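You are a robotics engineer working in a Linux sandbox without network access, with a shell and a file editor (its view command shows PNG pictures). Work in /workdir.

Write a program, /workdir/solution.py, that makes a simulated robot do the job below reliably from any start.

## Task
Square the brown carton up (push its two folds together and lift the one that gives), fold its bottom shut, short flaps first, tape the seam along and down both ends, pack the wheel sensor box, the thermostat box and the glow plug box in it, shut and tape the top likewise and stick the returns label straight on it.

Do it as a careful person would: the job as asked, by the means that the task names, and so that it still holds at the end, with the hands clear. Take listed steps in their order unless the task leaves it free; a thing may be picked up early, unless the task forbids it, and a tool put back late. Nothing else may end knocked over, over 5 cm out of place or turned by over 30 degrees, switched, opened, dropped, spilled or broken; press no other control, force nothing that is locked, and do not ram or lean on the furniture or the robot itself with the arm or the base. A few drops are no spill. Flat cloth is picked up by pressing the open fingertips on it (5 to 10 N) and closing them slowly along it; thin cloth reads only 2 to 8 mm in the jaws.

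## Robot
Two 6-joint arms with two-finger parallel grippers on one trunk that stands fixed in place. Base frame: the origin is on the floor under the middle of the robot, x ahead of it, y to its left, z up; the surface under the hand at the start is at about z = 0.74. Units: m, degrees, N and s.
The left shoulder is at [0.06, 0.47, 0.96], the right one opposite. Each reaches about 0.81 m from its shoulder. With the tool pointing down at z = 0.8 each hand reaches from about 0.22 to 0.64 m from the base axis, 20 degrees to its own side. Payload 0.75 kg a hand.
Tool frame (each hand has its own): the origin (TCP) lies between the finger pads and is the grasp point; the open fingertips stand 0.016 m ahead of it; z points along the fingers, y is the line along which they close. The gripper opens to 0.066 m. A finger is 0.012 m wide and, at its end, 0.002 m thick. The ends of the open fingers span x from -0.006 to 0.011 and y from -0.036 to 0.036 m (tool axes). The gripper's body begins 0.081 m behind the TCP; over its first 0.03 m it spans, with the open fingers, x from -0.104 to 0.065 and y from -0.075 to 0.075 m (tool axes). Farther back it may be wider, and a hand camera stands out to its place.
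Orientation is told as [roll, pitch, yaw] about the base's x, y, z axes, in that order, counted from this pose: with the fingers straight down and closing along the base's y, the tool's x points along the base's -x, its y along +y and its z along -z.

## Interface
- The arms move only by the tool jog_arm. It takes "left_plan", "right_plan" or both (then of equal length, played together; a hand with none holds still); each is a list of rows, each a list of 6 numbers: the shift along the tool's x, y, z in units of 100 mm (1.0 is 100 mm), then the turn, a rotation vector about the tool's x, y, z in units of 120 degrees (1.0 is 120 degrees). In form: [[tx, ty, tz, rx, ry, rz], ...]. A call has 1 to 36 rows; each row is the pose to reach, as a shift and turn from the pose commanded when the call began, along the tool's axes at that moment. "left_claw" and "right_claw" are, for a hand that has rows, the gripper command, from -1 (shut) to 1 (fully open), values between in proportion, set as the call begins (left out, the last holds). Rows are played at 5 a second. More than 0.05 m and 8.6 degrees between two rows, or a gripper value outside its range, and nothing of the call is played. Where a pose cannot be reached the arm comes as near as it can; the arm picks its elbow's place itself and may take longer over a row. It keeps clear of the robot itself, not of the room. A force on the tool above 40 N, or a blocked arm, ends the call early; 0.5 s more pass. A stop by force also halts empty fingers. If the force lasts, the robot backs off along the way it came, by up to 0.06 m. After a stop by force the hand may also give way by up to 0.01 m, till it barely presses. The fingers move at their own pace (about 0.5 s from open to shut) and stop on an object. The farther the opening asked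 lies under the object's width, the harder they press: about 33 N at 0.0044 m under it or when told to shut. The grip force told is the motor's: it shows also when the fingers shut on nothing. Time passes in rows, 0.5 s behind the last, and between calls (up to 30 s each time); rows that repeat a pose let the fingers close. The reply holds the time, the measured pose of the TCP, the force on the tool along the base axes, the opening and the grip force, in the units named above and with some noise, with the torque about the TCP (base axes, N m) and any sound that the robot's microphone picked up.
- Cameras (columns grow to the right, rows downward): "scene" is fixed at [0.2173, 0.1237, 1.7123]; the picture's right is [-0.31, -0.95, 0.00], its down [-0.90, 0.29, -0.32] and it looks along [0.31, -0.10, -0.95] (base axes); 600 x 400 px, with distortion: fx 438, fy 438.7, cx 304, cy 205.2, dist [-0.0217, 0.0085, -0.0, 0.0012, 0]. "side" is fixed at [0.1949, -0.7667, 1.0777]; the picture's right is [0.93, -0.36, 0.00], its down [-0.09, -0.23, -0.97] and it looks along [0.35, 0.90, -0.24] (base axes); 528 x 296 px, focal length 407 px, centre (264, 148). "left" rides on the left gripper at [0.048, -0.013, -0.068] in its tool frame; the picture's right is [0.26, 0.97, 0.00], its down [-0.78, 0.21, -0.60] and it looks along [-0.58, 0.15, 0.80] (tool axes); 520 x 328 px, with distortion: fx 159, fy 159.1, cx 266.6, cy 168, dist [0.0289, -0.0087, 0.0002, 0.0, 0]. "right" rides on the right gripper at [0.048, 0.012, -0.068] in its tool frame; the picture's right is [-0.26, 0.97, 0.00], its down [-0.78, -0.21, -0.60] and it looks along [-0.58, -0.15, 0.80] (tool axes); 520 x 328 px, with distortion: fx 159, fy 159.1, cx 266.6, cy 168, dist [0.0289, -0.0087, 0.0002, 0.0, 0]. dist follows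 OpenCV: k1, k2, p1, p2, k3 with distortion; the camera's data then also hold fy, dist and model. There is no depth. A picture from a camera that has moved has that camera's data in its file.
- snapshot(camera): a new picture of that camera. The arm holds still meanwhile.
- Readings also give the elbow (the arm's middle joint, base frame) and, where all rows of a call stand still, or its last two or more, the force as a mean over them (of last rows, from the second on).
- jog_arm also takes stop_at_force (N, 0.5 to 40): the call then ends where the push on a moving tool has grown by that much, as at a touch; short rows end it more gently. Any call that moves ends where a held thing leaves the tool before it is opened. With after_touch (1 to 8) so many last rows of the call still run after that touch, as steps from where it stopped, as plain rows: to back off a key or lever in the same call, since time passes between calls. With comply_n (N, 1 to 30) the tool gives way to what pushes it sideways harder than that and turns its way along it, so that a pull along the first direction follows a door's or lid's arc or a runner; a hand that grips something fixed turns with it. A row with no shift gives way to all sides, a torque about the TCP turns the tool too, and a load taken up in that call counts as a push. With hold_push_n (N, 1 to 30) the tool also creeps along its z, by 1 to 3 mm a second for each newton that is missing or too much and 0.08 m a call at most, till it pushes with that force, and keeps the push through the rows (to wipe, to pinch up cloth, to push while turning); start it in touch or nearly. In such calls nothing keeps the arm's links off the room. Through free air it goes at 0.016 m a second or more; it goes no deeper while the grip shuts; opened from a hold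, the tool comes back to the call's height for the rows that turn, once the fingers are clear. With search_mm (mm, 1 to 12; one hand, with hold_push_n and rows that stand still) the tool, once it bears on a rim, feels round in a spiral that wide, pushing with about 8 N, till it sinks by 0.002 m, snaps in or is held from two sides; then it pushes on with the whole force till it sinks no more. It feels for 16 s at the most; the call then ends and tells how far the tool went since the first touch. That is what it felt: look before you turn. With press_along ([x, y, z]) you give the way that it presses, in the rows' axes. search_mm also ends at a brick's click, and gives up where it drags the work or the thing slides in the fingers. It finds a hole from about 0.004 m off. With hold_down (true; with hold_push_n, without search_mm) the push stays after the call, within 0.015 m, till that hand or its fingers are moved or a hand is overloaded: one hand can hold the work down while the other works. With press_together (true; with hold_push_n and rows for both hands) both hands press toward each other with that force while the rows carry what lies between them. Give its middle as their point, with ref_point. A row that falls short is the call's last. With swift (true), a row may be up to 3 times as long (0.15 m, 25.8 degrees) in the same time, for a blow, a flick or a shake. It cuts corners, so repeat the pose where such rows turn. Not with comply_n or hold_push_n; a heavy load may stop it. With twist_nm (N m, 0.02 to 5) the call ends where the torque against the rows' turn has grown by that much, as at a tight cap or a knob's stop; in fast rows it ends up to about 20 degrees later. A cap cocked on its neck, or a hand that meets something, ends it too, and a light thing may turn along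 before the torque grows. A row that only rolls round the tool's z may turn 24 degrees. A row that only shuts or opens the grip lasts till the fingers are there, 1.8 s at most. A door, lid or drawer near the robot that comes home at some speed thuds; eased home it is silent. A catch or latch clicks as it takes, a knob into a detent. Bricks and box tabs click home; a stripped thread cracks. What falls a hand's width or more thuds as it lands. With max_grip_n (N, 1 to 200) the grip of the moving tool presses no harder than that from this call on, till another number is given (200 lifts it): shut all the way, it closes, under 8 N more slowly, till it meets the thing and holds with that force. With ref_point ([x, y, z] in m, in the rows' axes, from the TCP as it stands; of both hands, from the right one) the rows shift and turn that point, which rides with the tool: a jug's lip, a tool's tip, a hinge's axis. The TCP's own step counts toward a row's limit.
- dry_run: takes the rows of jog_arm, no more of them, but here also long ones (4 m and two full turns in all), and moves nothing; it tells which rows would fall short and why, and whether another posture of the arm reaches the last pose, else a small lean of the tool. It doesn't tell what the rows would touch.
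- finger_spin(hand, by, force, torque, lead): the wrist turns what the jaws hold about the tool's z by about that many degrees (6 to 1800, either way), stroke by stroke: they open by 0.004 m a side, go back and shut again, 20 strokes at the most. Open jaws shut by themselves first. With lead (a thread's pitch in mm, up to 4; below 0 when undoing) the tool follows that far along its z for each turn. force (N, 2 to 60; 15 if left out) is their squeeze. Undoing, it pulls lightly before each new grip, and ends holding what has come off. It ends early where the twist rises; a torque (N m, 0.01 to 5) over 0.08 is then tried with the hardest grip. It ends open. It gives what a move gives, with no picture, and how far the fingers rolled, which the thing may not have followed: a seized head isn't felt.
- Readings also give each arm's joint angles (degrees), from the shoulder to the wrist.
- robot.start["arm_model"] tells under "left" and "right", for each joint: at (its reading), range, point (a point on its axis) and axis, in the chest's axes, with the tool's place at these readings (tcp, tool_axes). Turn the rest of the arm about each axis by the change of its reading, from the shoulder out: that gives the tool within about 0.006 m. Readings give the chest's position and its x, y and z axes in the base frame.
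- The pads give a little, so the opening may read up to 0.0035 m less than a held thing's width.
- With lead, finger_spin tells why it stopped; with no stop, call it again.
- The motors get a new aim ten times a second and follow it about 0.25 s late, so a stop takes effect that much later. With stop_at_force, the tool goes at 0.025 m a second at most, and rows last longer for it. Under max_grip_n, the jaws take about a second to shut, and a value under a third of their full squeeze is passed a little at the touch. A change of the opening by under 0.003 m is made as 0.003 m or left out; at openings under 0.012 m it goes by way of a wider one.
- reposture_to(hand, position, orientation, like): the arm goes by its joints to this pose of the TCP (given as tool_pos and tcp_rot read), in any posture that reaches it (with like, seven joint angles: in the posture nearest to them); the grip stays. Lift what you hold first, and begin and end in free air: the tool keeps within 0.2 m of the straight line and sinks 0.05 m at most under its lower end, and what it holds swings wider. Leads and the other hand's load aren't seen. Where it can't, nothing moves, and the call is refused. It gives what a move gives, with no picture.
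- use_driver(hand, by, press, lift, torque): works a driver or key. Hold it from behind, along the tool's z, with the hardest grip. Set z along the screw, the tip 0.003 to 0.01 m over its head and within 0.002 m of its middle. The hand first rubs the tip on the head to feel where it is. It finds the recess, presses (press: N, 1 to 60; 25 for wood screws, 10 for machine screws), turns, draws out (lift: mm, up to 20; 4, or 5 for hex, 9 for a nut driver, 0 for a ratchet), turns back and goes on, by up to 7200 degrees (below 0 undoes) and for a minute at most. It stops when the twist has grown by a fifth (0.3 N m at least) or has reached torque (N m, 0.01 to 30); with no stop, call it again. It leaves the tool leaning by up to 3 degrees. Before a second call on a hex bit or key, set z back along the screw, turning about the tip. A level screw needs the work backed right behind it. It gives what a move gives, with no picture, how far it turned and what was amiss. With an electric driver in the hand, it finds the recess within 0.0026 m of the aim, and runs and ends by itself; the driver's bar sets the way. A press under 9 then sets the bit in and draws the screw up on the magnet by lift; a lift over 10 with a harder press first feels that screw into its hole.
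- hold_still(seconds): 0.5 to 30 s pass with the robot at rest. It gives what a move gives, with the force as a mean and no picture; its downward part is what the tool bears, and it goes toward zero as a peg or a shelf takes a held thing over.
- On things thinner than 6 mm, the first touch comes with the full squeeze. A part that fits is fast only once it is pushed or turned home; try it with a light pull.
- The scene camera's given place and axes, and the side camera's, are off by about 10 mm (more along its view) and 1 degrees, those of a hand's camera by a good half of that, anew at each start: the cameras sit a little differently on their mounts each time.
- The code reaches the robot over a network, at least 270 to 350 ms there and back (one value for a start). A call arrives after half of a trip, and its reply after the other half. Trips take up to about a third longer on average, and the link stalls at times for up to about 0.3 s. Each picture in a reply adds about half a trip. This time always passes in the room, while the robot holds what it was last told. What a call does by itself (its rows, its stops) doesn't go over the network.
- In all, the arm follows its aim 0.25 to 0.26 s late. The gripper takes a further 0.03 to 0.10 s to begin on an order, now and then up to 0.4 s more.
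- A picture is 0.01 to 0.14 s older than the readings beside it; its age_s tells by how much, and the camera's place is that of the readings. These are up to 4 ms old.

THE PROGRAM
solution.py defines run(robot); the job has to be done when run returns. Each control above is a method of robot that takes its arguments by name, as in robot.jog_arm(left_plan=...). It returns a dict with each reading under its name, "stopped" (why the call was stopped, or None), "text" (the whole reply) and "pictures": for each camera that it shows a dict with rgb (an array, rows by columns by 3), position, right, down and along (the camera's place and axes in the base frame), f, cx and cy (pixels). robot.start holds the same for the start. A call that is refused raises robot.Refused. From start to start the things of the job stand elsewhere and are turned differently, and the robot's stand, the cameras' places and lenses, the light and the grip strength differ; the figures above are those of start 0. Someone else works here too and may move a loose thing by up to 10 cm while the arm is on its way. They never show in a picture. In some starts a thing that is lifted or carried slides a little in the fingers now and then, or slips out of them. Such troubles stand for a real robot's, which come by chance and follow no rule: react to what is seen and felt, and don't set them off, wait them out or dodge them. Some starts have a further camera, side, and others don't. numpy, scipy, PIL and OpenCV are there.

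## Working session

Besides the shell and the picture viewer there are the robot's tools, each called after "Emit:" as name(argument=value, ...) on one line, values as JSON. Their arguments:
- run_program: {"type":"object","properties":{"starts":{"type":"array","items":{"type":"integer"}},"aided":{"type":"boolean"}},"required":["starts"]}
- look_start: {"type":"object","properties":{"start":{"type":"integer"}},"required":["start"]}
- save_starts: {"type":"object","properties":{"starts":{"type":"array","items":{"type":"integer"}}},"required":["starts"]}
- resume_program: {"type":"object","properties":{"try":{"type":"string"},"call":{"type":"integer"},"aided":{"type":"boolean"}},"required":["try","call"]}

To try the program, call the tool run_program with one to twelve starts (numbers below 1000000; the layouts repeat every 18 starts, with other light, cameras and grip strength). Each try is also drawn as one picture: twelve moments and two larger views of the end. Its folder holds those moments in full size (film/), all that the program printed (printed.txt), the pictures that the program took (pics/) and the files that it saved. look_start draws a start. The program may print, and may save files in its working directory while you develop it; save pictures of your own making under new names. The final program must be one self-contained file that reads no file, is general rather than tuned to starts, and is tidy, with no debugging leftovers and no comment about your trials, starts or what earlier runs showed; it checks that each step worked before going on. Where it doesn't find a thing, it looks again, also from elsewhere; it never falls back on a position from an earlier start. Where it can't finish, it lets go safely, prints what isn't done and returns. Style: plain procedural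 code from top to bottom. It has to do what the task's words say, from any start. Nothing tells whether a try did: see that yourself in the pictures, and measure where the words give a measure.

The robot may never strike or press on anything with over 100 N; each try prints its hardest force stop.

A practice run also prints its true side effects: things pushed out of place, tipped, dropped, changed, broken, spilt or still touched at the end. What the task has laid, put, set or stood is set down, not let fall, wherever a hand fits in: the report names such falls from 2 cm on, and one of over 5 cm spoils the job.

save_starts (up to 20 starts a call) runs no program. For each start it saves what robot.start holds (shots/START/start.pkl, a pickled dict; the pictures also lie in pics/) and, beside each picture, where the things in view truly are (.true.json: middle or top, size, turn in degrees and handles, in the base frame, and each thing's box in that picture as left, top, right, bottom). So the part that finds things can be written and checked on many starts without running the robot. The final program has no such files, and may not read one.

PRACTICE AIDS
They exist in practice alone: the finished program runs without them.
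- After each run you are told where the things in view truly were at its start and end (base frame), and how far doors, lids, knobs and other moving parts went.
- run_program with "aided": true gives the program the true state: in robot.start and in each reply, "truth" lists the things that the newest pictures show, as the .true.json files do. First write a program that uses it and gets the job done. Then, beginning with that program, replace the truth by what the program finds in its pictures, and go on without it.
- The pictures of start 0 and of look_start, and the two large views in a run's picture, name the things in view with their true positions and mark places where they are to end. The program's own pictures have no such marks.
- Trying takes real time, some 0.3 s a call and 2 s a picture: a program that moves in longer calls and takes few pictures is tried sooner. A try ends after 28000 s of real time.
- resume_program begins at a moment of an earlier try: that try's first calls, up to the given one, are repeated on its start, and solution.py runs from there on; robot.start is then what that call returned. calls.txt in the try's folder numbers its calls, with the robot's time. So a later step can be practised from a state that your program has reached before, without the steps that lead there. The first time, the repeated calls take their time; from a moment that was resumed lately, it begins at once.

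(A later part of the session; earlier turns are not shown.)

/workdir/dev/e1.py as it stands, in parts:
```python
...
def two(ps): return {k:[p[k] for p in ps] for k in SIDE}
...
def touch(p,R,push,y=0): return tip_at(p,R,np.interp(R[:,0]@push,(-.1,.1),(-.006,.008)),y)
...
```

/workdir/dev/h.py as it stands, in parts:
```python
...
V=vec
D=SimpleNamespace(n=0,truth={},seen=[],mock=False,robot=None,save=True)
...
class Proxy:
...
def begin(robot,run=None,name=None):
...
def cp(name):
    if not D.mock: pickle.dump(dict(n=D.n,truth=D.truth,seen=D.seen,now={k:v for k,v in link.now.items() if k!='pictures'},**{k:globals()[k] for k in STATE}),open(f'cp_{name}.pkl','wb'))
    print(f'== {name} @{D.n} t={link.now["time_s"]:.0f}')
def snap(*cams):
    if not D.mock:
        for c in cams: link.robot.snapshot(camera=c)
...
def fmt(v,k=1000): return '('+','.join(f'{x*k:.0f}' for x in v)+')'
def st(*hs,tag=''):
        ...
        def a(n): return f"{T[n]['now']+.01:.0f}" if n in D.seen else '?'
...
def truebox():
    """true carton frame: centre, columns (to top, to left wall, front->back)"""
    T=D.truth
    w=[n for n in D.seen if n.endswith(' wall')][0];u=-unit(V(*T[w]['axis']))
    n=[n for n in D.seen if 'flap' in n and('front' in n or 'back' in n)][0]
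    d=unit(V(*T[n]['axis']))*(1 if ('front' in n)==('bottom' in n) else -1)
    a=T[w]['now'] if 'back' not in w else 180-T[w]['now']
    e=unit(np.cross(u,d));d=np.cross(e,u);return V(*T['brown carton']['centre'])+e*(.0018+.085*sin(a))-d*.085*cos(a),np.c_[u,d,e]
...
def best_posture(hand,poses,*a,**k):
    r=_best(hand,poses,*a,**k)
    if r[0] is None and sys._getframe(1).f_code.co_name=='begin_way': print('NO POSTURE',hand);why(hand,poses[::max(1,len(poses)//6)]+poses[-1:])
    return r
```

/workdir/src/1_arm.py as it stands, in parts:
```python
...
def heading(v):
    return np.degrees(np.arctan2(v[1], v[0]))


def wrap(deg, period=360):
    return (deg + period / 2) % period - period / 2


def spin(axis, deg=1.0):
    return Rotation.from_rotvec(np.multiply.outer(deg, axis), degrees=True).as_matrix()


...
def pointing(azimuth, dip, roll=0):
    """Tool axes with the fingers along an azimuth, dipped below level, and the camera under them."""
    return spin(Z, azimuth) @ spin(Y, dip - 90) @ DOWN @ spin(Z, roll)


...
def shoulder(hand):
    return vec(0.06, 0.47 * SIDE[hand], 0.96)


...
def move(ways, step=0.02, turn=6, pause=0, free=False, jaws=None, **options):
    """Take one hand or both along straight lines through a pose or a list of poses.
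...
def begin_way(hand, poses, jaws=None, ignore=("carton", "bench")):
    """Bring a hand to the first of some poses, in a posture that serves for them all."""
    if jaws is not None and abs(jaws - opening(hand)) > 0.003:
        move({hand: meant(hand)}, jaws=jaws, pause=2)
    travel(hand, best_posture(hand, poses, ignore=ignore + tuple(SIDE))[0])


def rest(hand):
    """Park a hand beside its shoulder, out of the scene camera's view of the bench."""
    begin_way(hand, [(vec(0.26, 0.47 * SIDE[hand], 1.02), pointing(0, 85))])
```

```bash
cd /workdir && cp solution.py dev/e_flip.py && cat >> dev/e1.py <<'E'
def now_up(mockc,mockyaw):
    if D.mock: return V(*mockc),spin(Z,mockyaw)
    snap('scene');c,A=truebox();return c,spin(Z,wrap(heading(A[:,2]),180))
def carry0(c,A,to,yaw,dip=80):
    obstacles['carton']=(c+Z*.04,A,V(.09,.125,.097))
    pin=lambda c,A,deep=.012:{k:(c+A@V(0,s*.121,.1315-deep),A@pointing(0,dip)) for k,s in SIDE.items()}
    c2,A2=V(*to,c[2]),spin(Z,yaw)
    W=[pin(c,A,-.035),pin(c,A),pin(c+Z*.015,A),pin(c2+Z*.015,A2),pin(c2,A2),pin(c2,A2,-.04)]
    for k in SIDE: begin_way(k,two(W)[k],.04)
    move(two(W[:2]),step=.01);move(two(W[1:2]),jaws=0,pause=6,max_grip_n=15)
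    move(two(W[2:5]),step=.012);st(*SIDE);move(two(W[4:5]),jaws=.03,pause=3);move(two(W[5:]),step=.01,free=True)
    c,A=now_up(c2,yaw);obstacles['carton']=(c+Z*.04,A,V(.09,.125,.097));print('carried',fmt(c),round(heading(A[:,0]),1));return c,A
E
cat > solution.py <<'E'
import sys; sys.path.insert(0,'/workdir/dev')
from e1 import *
SL={'wheel sensor box':(-.022,-.045,22,11),'thermostat box':(-.022,.055,-12,11),'glow plug box':(.038,.0,10,-20)}
def run(robot):
    begin(robot,'049_start0','flipped');k='left'
    c,A=carry0(*now_up((.423,.002,.792),0),(.42,.06),0);rest('right')
    cp('topack');del obstacles['boxes']
    for n,(x,y,pitch,tilt) in SL.items():
        t=D.truth[n];b=V(*t['centre']);H=t['size'][2];g=b+Z*(H/2-.004)
        def grips(g):
            o=[]
            for f in(0,180):
                R=pointing(t['yaw']+f,90-pitch);w=[(g+Z*.05,R),(g,R)];o.append((best_posture(k,w,ignore=('bench',))[1],w))
            return max(o,key=lambda a:a[0])
        if grips(g)[0]<0:
            az=heading(b-shoulder(k));R=pointing(az,65);d=-spin(Z,az)[:,0]*.07
            w=[touch(b+Z*(H/2+z)+d*s,R,-Z) for z,s in((.04,0),(-.01,0),(-.01,1),(.04,1))]
            begin_way(k,w,.02);move({k:w},step=.008,free=True);rest(k);snap('scene');t=D.truth[n];print('dragged',t['centre'],t['yaw'],b+d);g=g+d if D.mock else V(*t['centre'])+Z*(H/2-.004)
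        w=grips(g)[1];begin_way(k,w,.066);move({k:w},step=.008);move({k:w[1]},jaws=0,pause=6,max_grip_n=14);move({k:w[0]},free=True);st(k);snap('left')
        R=A@spin(Y,tilt)@pointing(-90,90-pitch);z=.749+(H-.004)*cos(tilt)+t['size'][1]/2*abs(sin(tilt))
        P=c*V(1,1,0)+A@V(x,y,0);w=[(P+Z*.99,R),(P+Z*z,R)]
        arm[k].held=np.array([[0,0,.015,.03],[.03,0,.015,.035],[-.03,0,.015,.035]]);arm[k].weight=1
        begin_way(k,w);move({k:w},step=.012);st(k);snap('left');print(D.truth[n]['centre'],D.truth[n]['tilt'])
        move({k:w[1]},jaws=.066,pause=3);arm[k].held=np.zeros((0,4));arm[k].weight=0;move({k:w[0]},step=.015,free=True);snap('left');st();print(fmt((V(*D.truth[n]['centre'])-c)@A),D.truth[n]['yaw'],D.truth[n]['tilt'])
    rest(k);snap('scene');cp('packed')
    c,A=carry0(*now_up(c,0),(.44,-.066),38);cp('work')
E
python dev/mock.py 2>&1 | tail -22| cut -c1-150
```

```text
carried (420,60,792) 0.0
== topack @163 t=21
[0.373, 0.264, 0.758] 0
(-47,204,-34) -176.0 0
[0.511, 0.342, 0.76] 0
(91,282,-32) -53.0 0
[0.623, 0.288, 0.754] 0
(203,228,-38) 59.0 0
== packed @191 t=120
carried (440,-66,792) 38.0
== work @200 t=143
```

```bash
cd /workdir && ls . dev src && wc -l solution.py src/* dev/*.py
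```

```text
.:
dev
pics
runs
shots
solution.py
src
start0
v

dev:
__pycache__
camfit.py
e1.py
e_flaps.py
e_flip.py
e_gundown.py
e_hold.py
e_pin.py
e_roll.py
e_short.py
e_square.py
e_squeeze.py
e_squeeze2.py
e_tape.py
e_turn.py
e_yaw.py
end.py
h.py
joff.py
lib.py
mock.py
mont.py
t_dry.py
t_kin.py

src:
1_arm.py
   26 solution.py
  347 src/1_arm.py
   79 dev/camfit.py
  123 dev/e1.py
   35 dev/e_flaps.py
   34 dev/e_flip.py
   36 dev/e_gundown.py
   39 dev/e_hold.py
   32 dev/e_pin.py
   37 dev/e_roll.py
   21 dev/e_short.py
   36 dev/e_square.py
   26 dev/e_squeeze.py
   31 dev/e_squeeze2.py
   30 dev/e_tape.py
   49 dev/e_turn.py
   25 dev/e_yaw.py
    5 dev/end.py
   79 dev/h.py
   14 dev/joff.py
  309 dev/lib.py
   50 dev/mock.py
   20 dev/mont.py
   39 dev/t_dry.py
   11 dev/t_kin.py
 1533 total
```

```bash
cd /workdir && cat src/1_arm.py
```

```text
"""Square up, tape, pack, shut and label a returns carton with two arms."""
from itertools import product
from types import SimpleNamespace

import cv2
import numpy as np
from scipy.ndimage import map_coordinates
from scipy.optimize import least_squares
from scipy.spatial.transform import Rotation

# ---------------------------------------------------------------- geometry
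# Lengths are in m and angles in degrees. A pose is a pair (position, rotation matrix).

X, Y, Z = np.eye(3)
SIDE = {"left": 1, "right": -1}
DOWN = np.diag([-1.0, 1.0, -1.0])
BENCH = 0.74
norm = np.linalg.norm


class Trouble(Exception):
    """A step did not go as planned."""


def vec(*parts):
    return np.array(parts, float)


def unit(v):
    return v / norm(v)


def sin(deg):
    return np.sin(np.radians(deg))


def cos(deg):
    return np.cos(np.radians(deg))


def heading(v):
    return np.degrees(np.arctan2(v[1], v[0]))


def wrap(deg, period=360):
    return (deg + period / 2) % period - period / 2


def spin(axis, deg=1.0):
    return Rotation.from_rotvec(np.multiply.outer(deg, axis), degrees=True).as_matrix()


def turn_between(a, b):
    """The rotation vector, in the axes of a, that turns a into b."""
    return Rotation.from_matrix(a.T @ b).as_rotvec(degrees=True)


def blend(a, b, share):
    return a[0] + (b[0] - a[0]) * share, a[1] @ spin(turn_between(a[1], b[1]), share)


def pointing(azimuth, dip, roll=0):
    """Tool axes with the fingers along an azimuth, dipped below level, and the camera under them."""
    return spin(Z, azimuth) @ spin(Y, dip - 90) @ DOWN @ spin(Z, roll)


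def tip_at(point, axes, x=0.0, y=0.0):
    """The tool pose that puts the spot (x, y) of the fingertips' plane on a point."""
    return point - axes @ vec(x, y, 0.016), axes


# ---------------------------------------------------------------- the arms

LINKS = np.array([[0, 0, 0], [0.05955, 0, 0.3], [0, 0, 0.3], [0, 0, 0], [0, 0, 0], [0, 0, 0.1997]])
LOW = vec(-175, -104, 2, -175, -105, -175)
HIGH = vec(175, 70, 160, 175, 126, 175)
# Balls (x, y, z, radius) in tool axes that cover the hand's body and one shut finger.
BODY = np.array([[-0.08, 0, -0.112, 0.033], [-0.045, 0, -0.12, 0.028], [0.048, 0, -0.08, 0.026],
                 [0, 0.033, -0.108, 0.03], [0, -0.033, -0.108, 0.03], [0, 0, -0.148, 0.042],
                 [0, 0, -0.197, 0.036]])
FINGER = np.array([[0, 0.002, 0.01, 0.005], [0.003, 0.005, -0.01, 0.009],
                   [0.008, 0.01, -0.035, 0.015], [0.008, 0.019, -0.066, 0.025]])

arm = {hand: SimpleNamespace(
    q=None,                  # the joint readings that the last move was meant to give
    aim=None,                # the commanded pose
    lag=np.zeros(6),         # on which side of its friction each joint rests, -1 to 1
    fix=np.zeros(12),        # offsets of the joints, and shift (mm) and turn of the camera
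    weight=0.0,              # of what is held, N
    held=np.zeros((0, 4)),   # balls that cover what is held, the first at its middle
) for hand in SIDE}
link = SimpleNamespace(robot=None, now={})
# What the arms keep clear of: (middle, axes, half sizes) by name.
obstacles = {"bench": (vec(0.7, 0, BENCH - 0.1), np.eye(3), vec(0.53, 1, 0.1)),
             "trunk": (vec(0, 0, 0.5), np.eye(3), vec(0.178, 0.7, 0.338)),
             "rack": (vec(0, 0.9, 1), np.eye(3), vec(0.5, 0.3, 1))}


def call(control, **arguments):
    reply = getattr(link.robot, control)(**arguments)
    link.now.update(reply)
    return reply


def shoulder(hand):
    return vec(0.06, 0.47 * SIDE[hand], 0.96)


def chain(hand, q):
    """The joints' points and the TCP, the joints' axes, and the tool's axes, for one or many postures."""
    roll = -SIDE[hand] * Z
    points, axes, frame = [shoulder(hand) + 0 * q[..., :3]], [], np.eye(3)
    for i, axis in enumerate((roll, Y, Y, roll, Y, roll)):
        frame = frame @ spin(axis, q[..., i])
        axes.append(frame @ axis)
        points.append(points[-1] + frame @ LINKS[i])
    return points, axes, frame


def tool(hand, q):
    points, _, frame = chain(hand, q)
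    return points[-1], frame


def postures(hand, pose):
    """The two postures that give a tool pose, or none."""
    wrist = pose[0] - pose[1] @ LINKS[5] - shoulder(hand)
    span, upper, fore = norm(wrist), norm(LINKS[1]), norm(LINKS[2])
    if span >= upper + fore:
        return []
    crook = np.degrees(np.arctan2(LINKS[1, 0], LINKS[1, 2]))
    elbow = np.degrees(np.arccos((span**2 - upper**2 - fore**2) / (2 * upper * fore))) + crook
    lean = np.degrees(np.arccos(wrist[2] / span)
                      - np.arccos((span**2 + upper**2 - fore**2) / (2 * upper * span))) - crook
    m = (spin(Z, heading(wrist)) @ spin(Y, lean + elbow)).T @ pose[1]
    a, b, c = heading(m[:, 2]), np.degrees(np.arccos(min(m[2, 2], 1))), heading(m[2] * [-1, 1, 0])
    s = -SIDE[hand]
    return [vec(s * heading(wrist), lean, elbow, s * wrap(a + k), b * cos(k), s * wrap(c + k)) for k in (0, 180)]


def posture_near(hand, pose, q):
    found = [q + wrap(other - q) for other in postures(hand, pose)]
    if not found:
        raise Trouble(f"a pose is out of the {hand} hand's reach")
    return min(found, key=lambda other: abs(other - q).sum())


def read_pose(hand):
    angles = link.now[hand + "_tcp_rot"]
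    return vec(*link.now[hand + "_tool_pos"]), Rotation.from_euler("xyz", angles, degrees=True).as_matrix() @ DOWN


def read_joints(hand):
    """The joint readings, refined by the finer reading of the tool's pose."""
    coarse = np.delete(link.now[hand + "_joint angles"], 2)
    return posture_near(hand, read_pose(hand), coarse) if postures(hand, read_pose(hand)) else coarse


def opening(hand):
    return link.now[hand + "_opening"]


def actual(hand):
    """Where the tool is."""
    return tool(hand, read_joints(hand) + arm[hand].fix[:6])


def meant_joints(hand):
    return arm[hand].q + arm[hand].fix[:6]


def meant(hand, shift=0):
    """Where the tool was last sent, or a pose shifted from there."""
    position, axes = tool(hand, meant_joints(hand))
    return position + shift, axes


def aim_for(hand, q, lag):
    """The pose to command so that the soft joints, with their sag and friction, come to read q."""
    points, axes, frame = chain(hand, q)
    weights = [(1, 7.8, (points[1] + points[2]) / 2), (2, 7.8, (points[2] + points[3]) / 2),
               (4, 9.8, points[4] + frame[:, 2] * 0.08)]
    weights += [(5, arm[hand].weight, points[6] + frame @ ball[:3]) for ball in arm[hand].held[:1]]
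    torque = vec(*[sum(weight * np.cross(axes[j], middle - points[j])[2]
                       for last, weight, middle in weights if j <= last) for j in range(6)])
    sag = torque * vec(0, 0.18, 0.08, 0.5, 0.35, 0.5)
    friction = vec(0.19, 0.54, 0.14, 0.2, 0.25, 0.2) + abs(torque) * vec(0, 0.075, 0.075, 0.1, 0.15, 0)
    return tool(hand, q + sag + lag * friction)


def settle(hand):
    """Take the readings of a hand that hangs free as the start of its next move."""
    arm[hand].q = read_joints(hand)
    arm[hand].aim = aim_for(hand, arm[hand].q, arm[hand].lag)


def follow(paths, **options):
    """Play lists of postures, one for each hand, as rows."""
    rows = {hand: [(arm[hand].q, arm[hand].lag, arm[hand].aim)] for hand in paths}
    for step in zip(*paths.values()):
        ends, parts = {}, 1
        for hand, q in zip(paths, step):
            q = q - arm[hand].fix[:6]
            before, lag, aim = rows[hand][-1]
            lag = np.clip(lag + (q - before) / 0.08, -1, 1)
            end = aim_for(hand, q, lag)
            ends[hand] = q, lag, aim, end
            parts = max(parts, 1 + int(max(norm(end[0] - aim[0]) / 0.049, norm(turn_between(aim[1], end[1])) / 8.5)))
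        for hand, (q, lag, aim, end) in ends.items():
            rows[hand] += [(q, lag, blend(aim, end, (k + 1) / parts)) for k in range(parts)]
    for first in range(1, max(map(len, rows.values())), 36):
        for hand in paths:
            origin, frame = arm[hand].aim
            batch = rows[hand][first:first + 36]
            options[hand + "_plan"] = [np.r_[(position - origin) @ frame * 10, turn_between(frame, axes) / 120].tolist()
                                       for _, _, (position, axes) in batch]
        reply = call("jog_arm", **options)
        if reply["stopped"] or "out of reach" in reply["text"]:
            for hand in paths:
                settle(hand)
            raise Trouble(reply["stopped"] or "a move fell short")
        for hand in paths:
            arm[hand].q, arm[hand].lag, arm[hand].aim = rows[hand][first:first + 36][-1]


def claw(width):
    return float(np.clip(width / 0.033 - 1, -1, 1))


def move(ways, step=0.02, turn=6, pause=0, free=False, jaws=None, **options):
    """Take one hand or both along straight lines through a pose or a list of poses.

    With free, the hands are known to end in free air. jaws is the opening to set.
    """
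    paths = {hand: [meant_joints(hand)] for hand in ways}
    for stage in zip(*[way if isinstance(way, list) else [way] for way in ways.values()]):
        legs = {hand: (tool(hand, paths[hand][-1]), pose) for hand, pose in zip(ways, stage)}
        count = 1 + int(max(max(norm(b[0] - a[0]) / step, norm(turn_between(a[1], b[1])) / turn)
                            for a, b in legs.values()))
        for (hand, (a, b)), k in product(legs.items(), range(count)):
            paths[hand].append(posture_near(hand, blend(a, b, (k + 1) / count), paths[hand][-1]))
    if jaws is not None:
        options.update({hand + "_claw": claw(jaws) for hand in ways})
    follow({hand: path[1:] + path[-1:] * pause for hand, path in paths.items()}, **options)
    if free:
        for hand in ways:
            settle(hand)


def balls(hand, q, jaws=None):
    """Middles and radii of balls that cover the forearm, the hand and its load, for many postures."""
    finger = FINGER + vec(0, (opening(hand) if jaws is None else jaws) / 2, 0, 0)
    local = np.vstack([BODY, finger, finger * [1, -1, 1, 1], arm[hand].held])
    points, _, frames = chain(hand, q)
    forearm = np.stack([points[3] + (points[2] - points[3]) * k / 6 for k in range(1, 7)], axis=1)
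    middles = points[6][:, None] + np.einsum("nij,kj->nki", frames, local[:, :3])
    return np.concatenate([middles, forearm], axis=1), np.r_[local[:, 3], [0.032] * 6]


def gaps(hand, q, jaws=None, ignore=()):
    """For many postures, the gap to each obstacle and to the other arm."""
    middles, radii = balls(hand, q, jaws)
    found = []
    for name, (middle, axes, half) in obstacles.items():
        if name not in ignore:
            beyond = abs((middles - middle) @ axes) - half
            found.append(norm(np.maximum(beyond, 0), axis=2) + np.minimum(beyond.max(axis=2), 0))
    found.append(norm(middles - shoulder(hand) + Z * 0.04, axis=2) - 0.11)
    for other in SIDE:
        if other != hand and other not in ignore:
            theirs, sizes = balls(other, meant_joints(other)[None])
            found.append((norm(middles[:, :, None] - theirs, axis=3) - sizes).min(axis=2) - 0.012)
    return (np.array(found) - radii).min(axis=2).T


def best_posture(hand, poses, jaws=None, ignore=()):
    """The posture from which a hand best gets through some poses, and the room it has (below 0: none)."""
    best = (None, -np.inf)
    dense = [blend(a, b, k / 4) for a, b in zip(poses, poses[1:]) for k in range(1, 5)]
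    if not all(postures(hand, pose) for pose in dense):
        return best
    for start in postures(hand, poses[0]):
        path = [start]
        for pose in dense:
            path.append(posture_near(hand, pose, path[-1]))
        path = np.array(path)
        travel_left = min((path - LOW).min() - 6, (HIGH - path).min() - 6, path[:, 2].min() - 18,
                          (path[:, 4] * np.sign(start[4])).min() - 10)
        room = min(travel_left / 1000, gaps(hand, path, jaws, ignore).min())
        if travel_left > 0 and room > best[1]:
            best = start, room
    return best


def between_postures(a, b, step):
    """Postures from a to b. Where the wrist passes through straight, it alone moves."""
    stops = [a, b]
    if a[4] * b[4] < 0:
        straight = a + (b - a) * a[4] / (a[4] - b[4])
        stops[1:1] = [straight + np.eye(6)[4] * np.clip(end[4], -8, 8) for end in (a, b)]
    return np.vstack([np.linspace(a, b, 2 + int(norm((b - a) * vec(1.5, 1.5, 1.2, 0.8, 1, 0.8)) / step))[1:]
                      for a, b in zip(stops, stops[1:])])


def route(hand, start, end):
    """Postures through which an arm gets from start to end clear of everything."""
    least = np.minimum(0.02, gaps(hand, np.array([start, end])).min(axis=0) - 0.002)

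    def clear(a, b):
        return (gaps(hand, between_postures(a, b, 2.5)) > least).all()

    if clear(start, end):
        return [end]
    dice = np.random.default_rng(0)
    for spread in (0.5, 1, 2):
        vias = start + dice.uniform(-0.3, 1.3, (100, 1)).clip(0, 1) * (end - start)
        vias += spread * dice.normal([0, -15, -5, 0, 0, 0], [15, 15, 15, 15, 15, 15], (100, 6))
        vias = vias.clip(LOW + 8, HIGH - 8)
        vias = [via for via in vias if via[2] > 25 and max(via[4] * np.sign([start[4], end[4]])) > 12]
        pairs = product([via for via in vias if clear(start, via)], [via for via in vias if clear(via, end)])
        for a, b in sorted(pairs, key=lambda pair: norm(np.diff([start, *pair, end], axis=0), axis=1).sum())[:200]:
            if clear(a, b):
                return [a, end] if a is b else [a, b, end]
    raise Trouble(f"the {hand} arm finds no clear way")


def travel(hand, end, step=9):
    """Bring an arm through free air to a posture."""
    if end is None:
        raise Trouble(f"a pose is out of the {hand} hand's reach")
    stops = [meant_joints(hand)] + route(hand, meant_joints(hand), end)
    follow({hand: np.vstack([between_postures(a, b, step) for a, b in zip(stops, stops[1:])])})
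    settle(hand)
    if abs(meant_joints(hand) - end).max() > 45:
        raise Trouble(f"the {hand} arm took another posture")


def begin_way(hand, poses, jaws=None, ignore=("carton", "bench")):
    """Bring a hand to the first of some poses, in a posture that serves for them all."""
    if jaws is not None and abs(jaws - opening(hand)) > 0.003:
        move({hand: meant(hand)}, jaws=jaws, pause=2)
    travel(hand, best_posture(hand, poses, ignore=ignore + tuple(SIDE))[0])


def rest(hand):
    """Park a hand beside its shoulder, out of the scene camera's view of the bench."""
    begin_way(hand, [(vec(0.26, 0.47 * SIDE[hand], 1.02), pointing(0, 85))])
```

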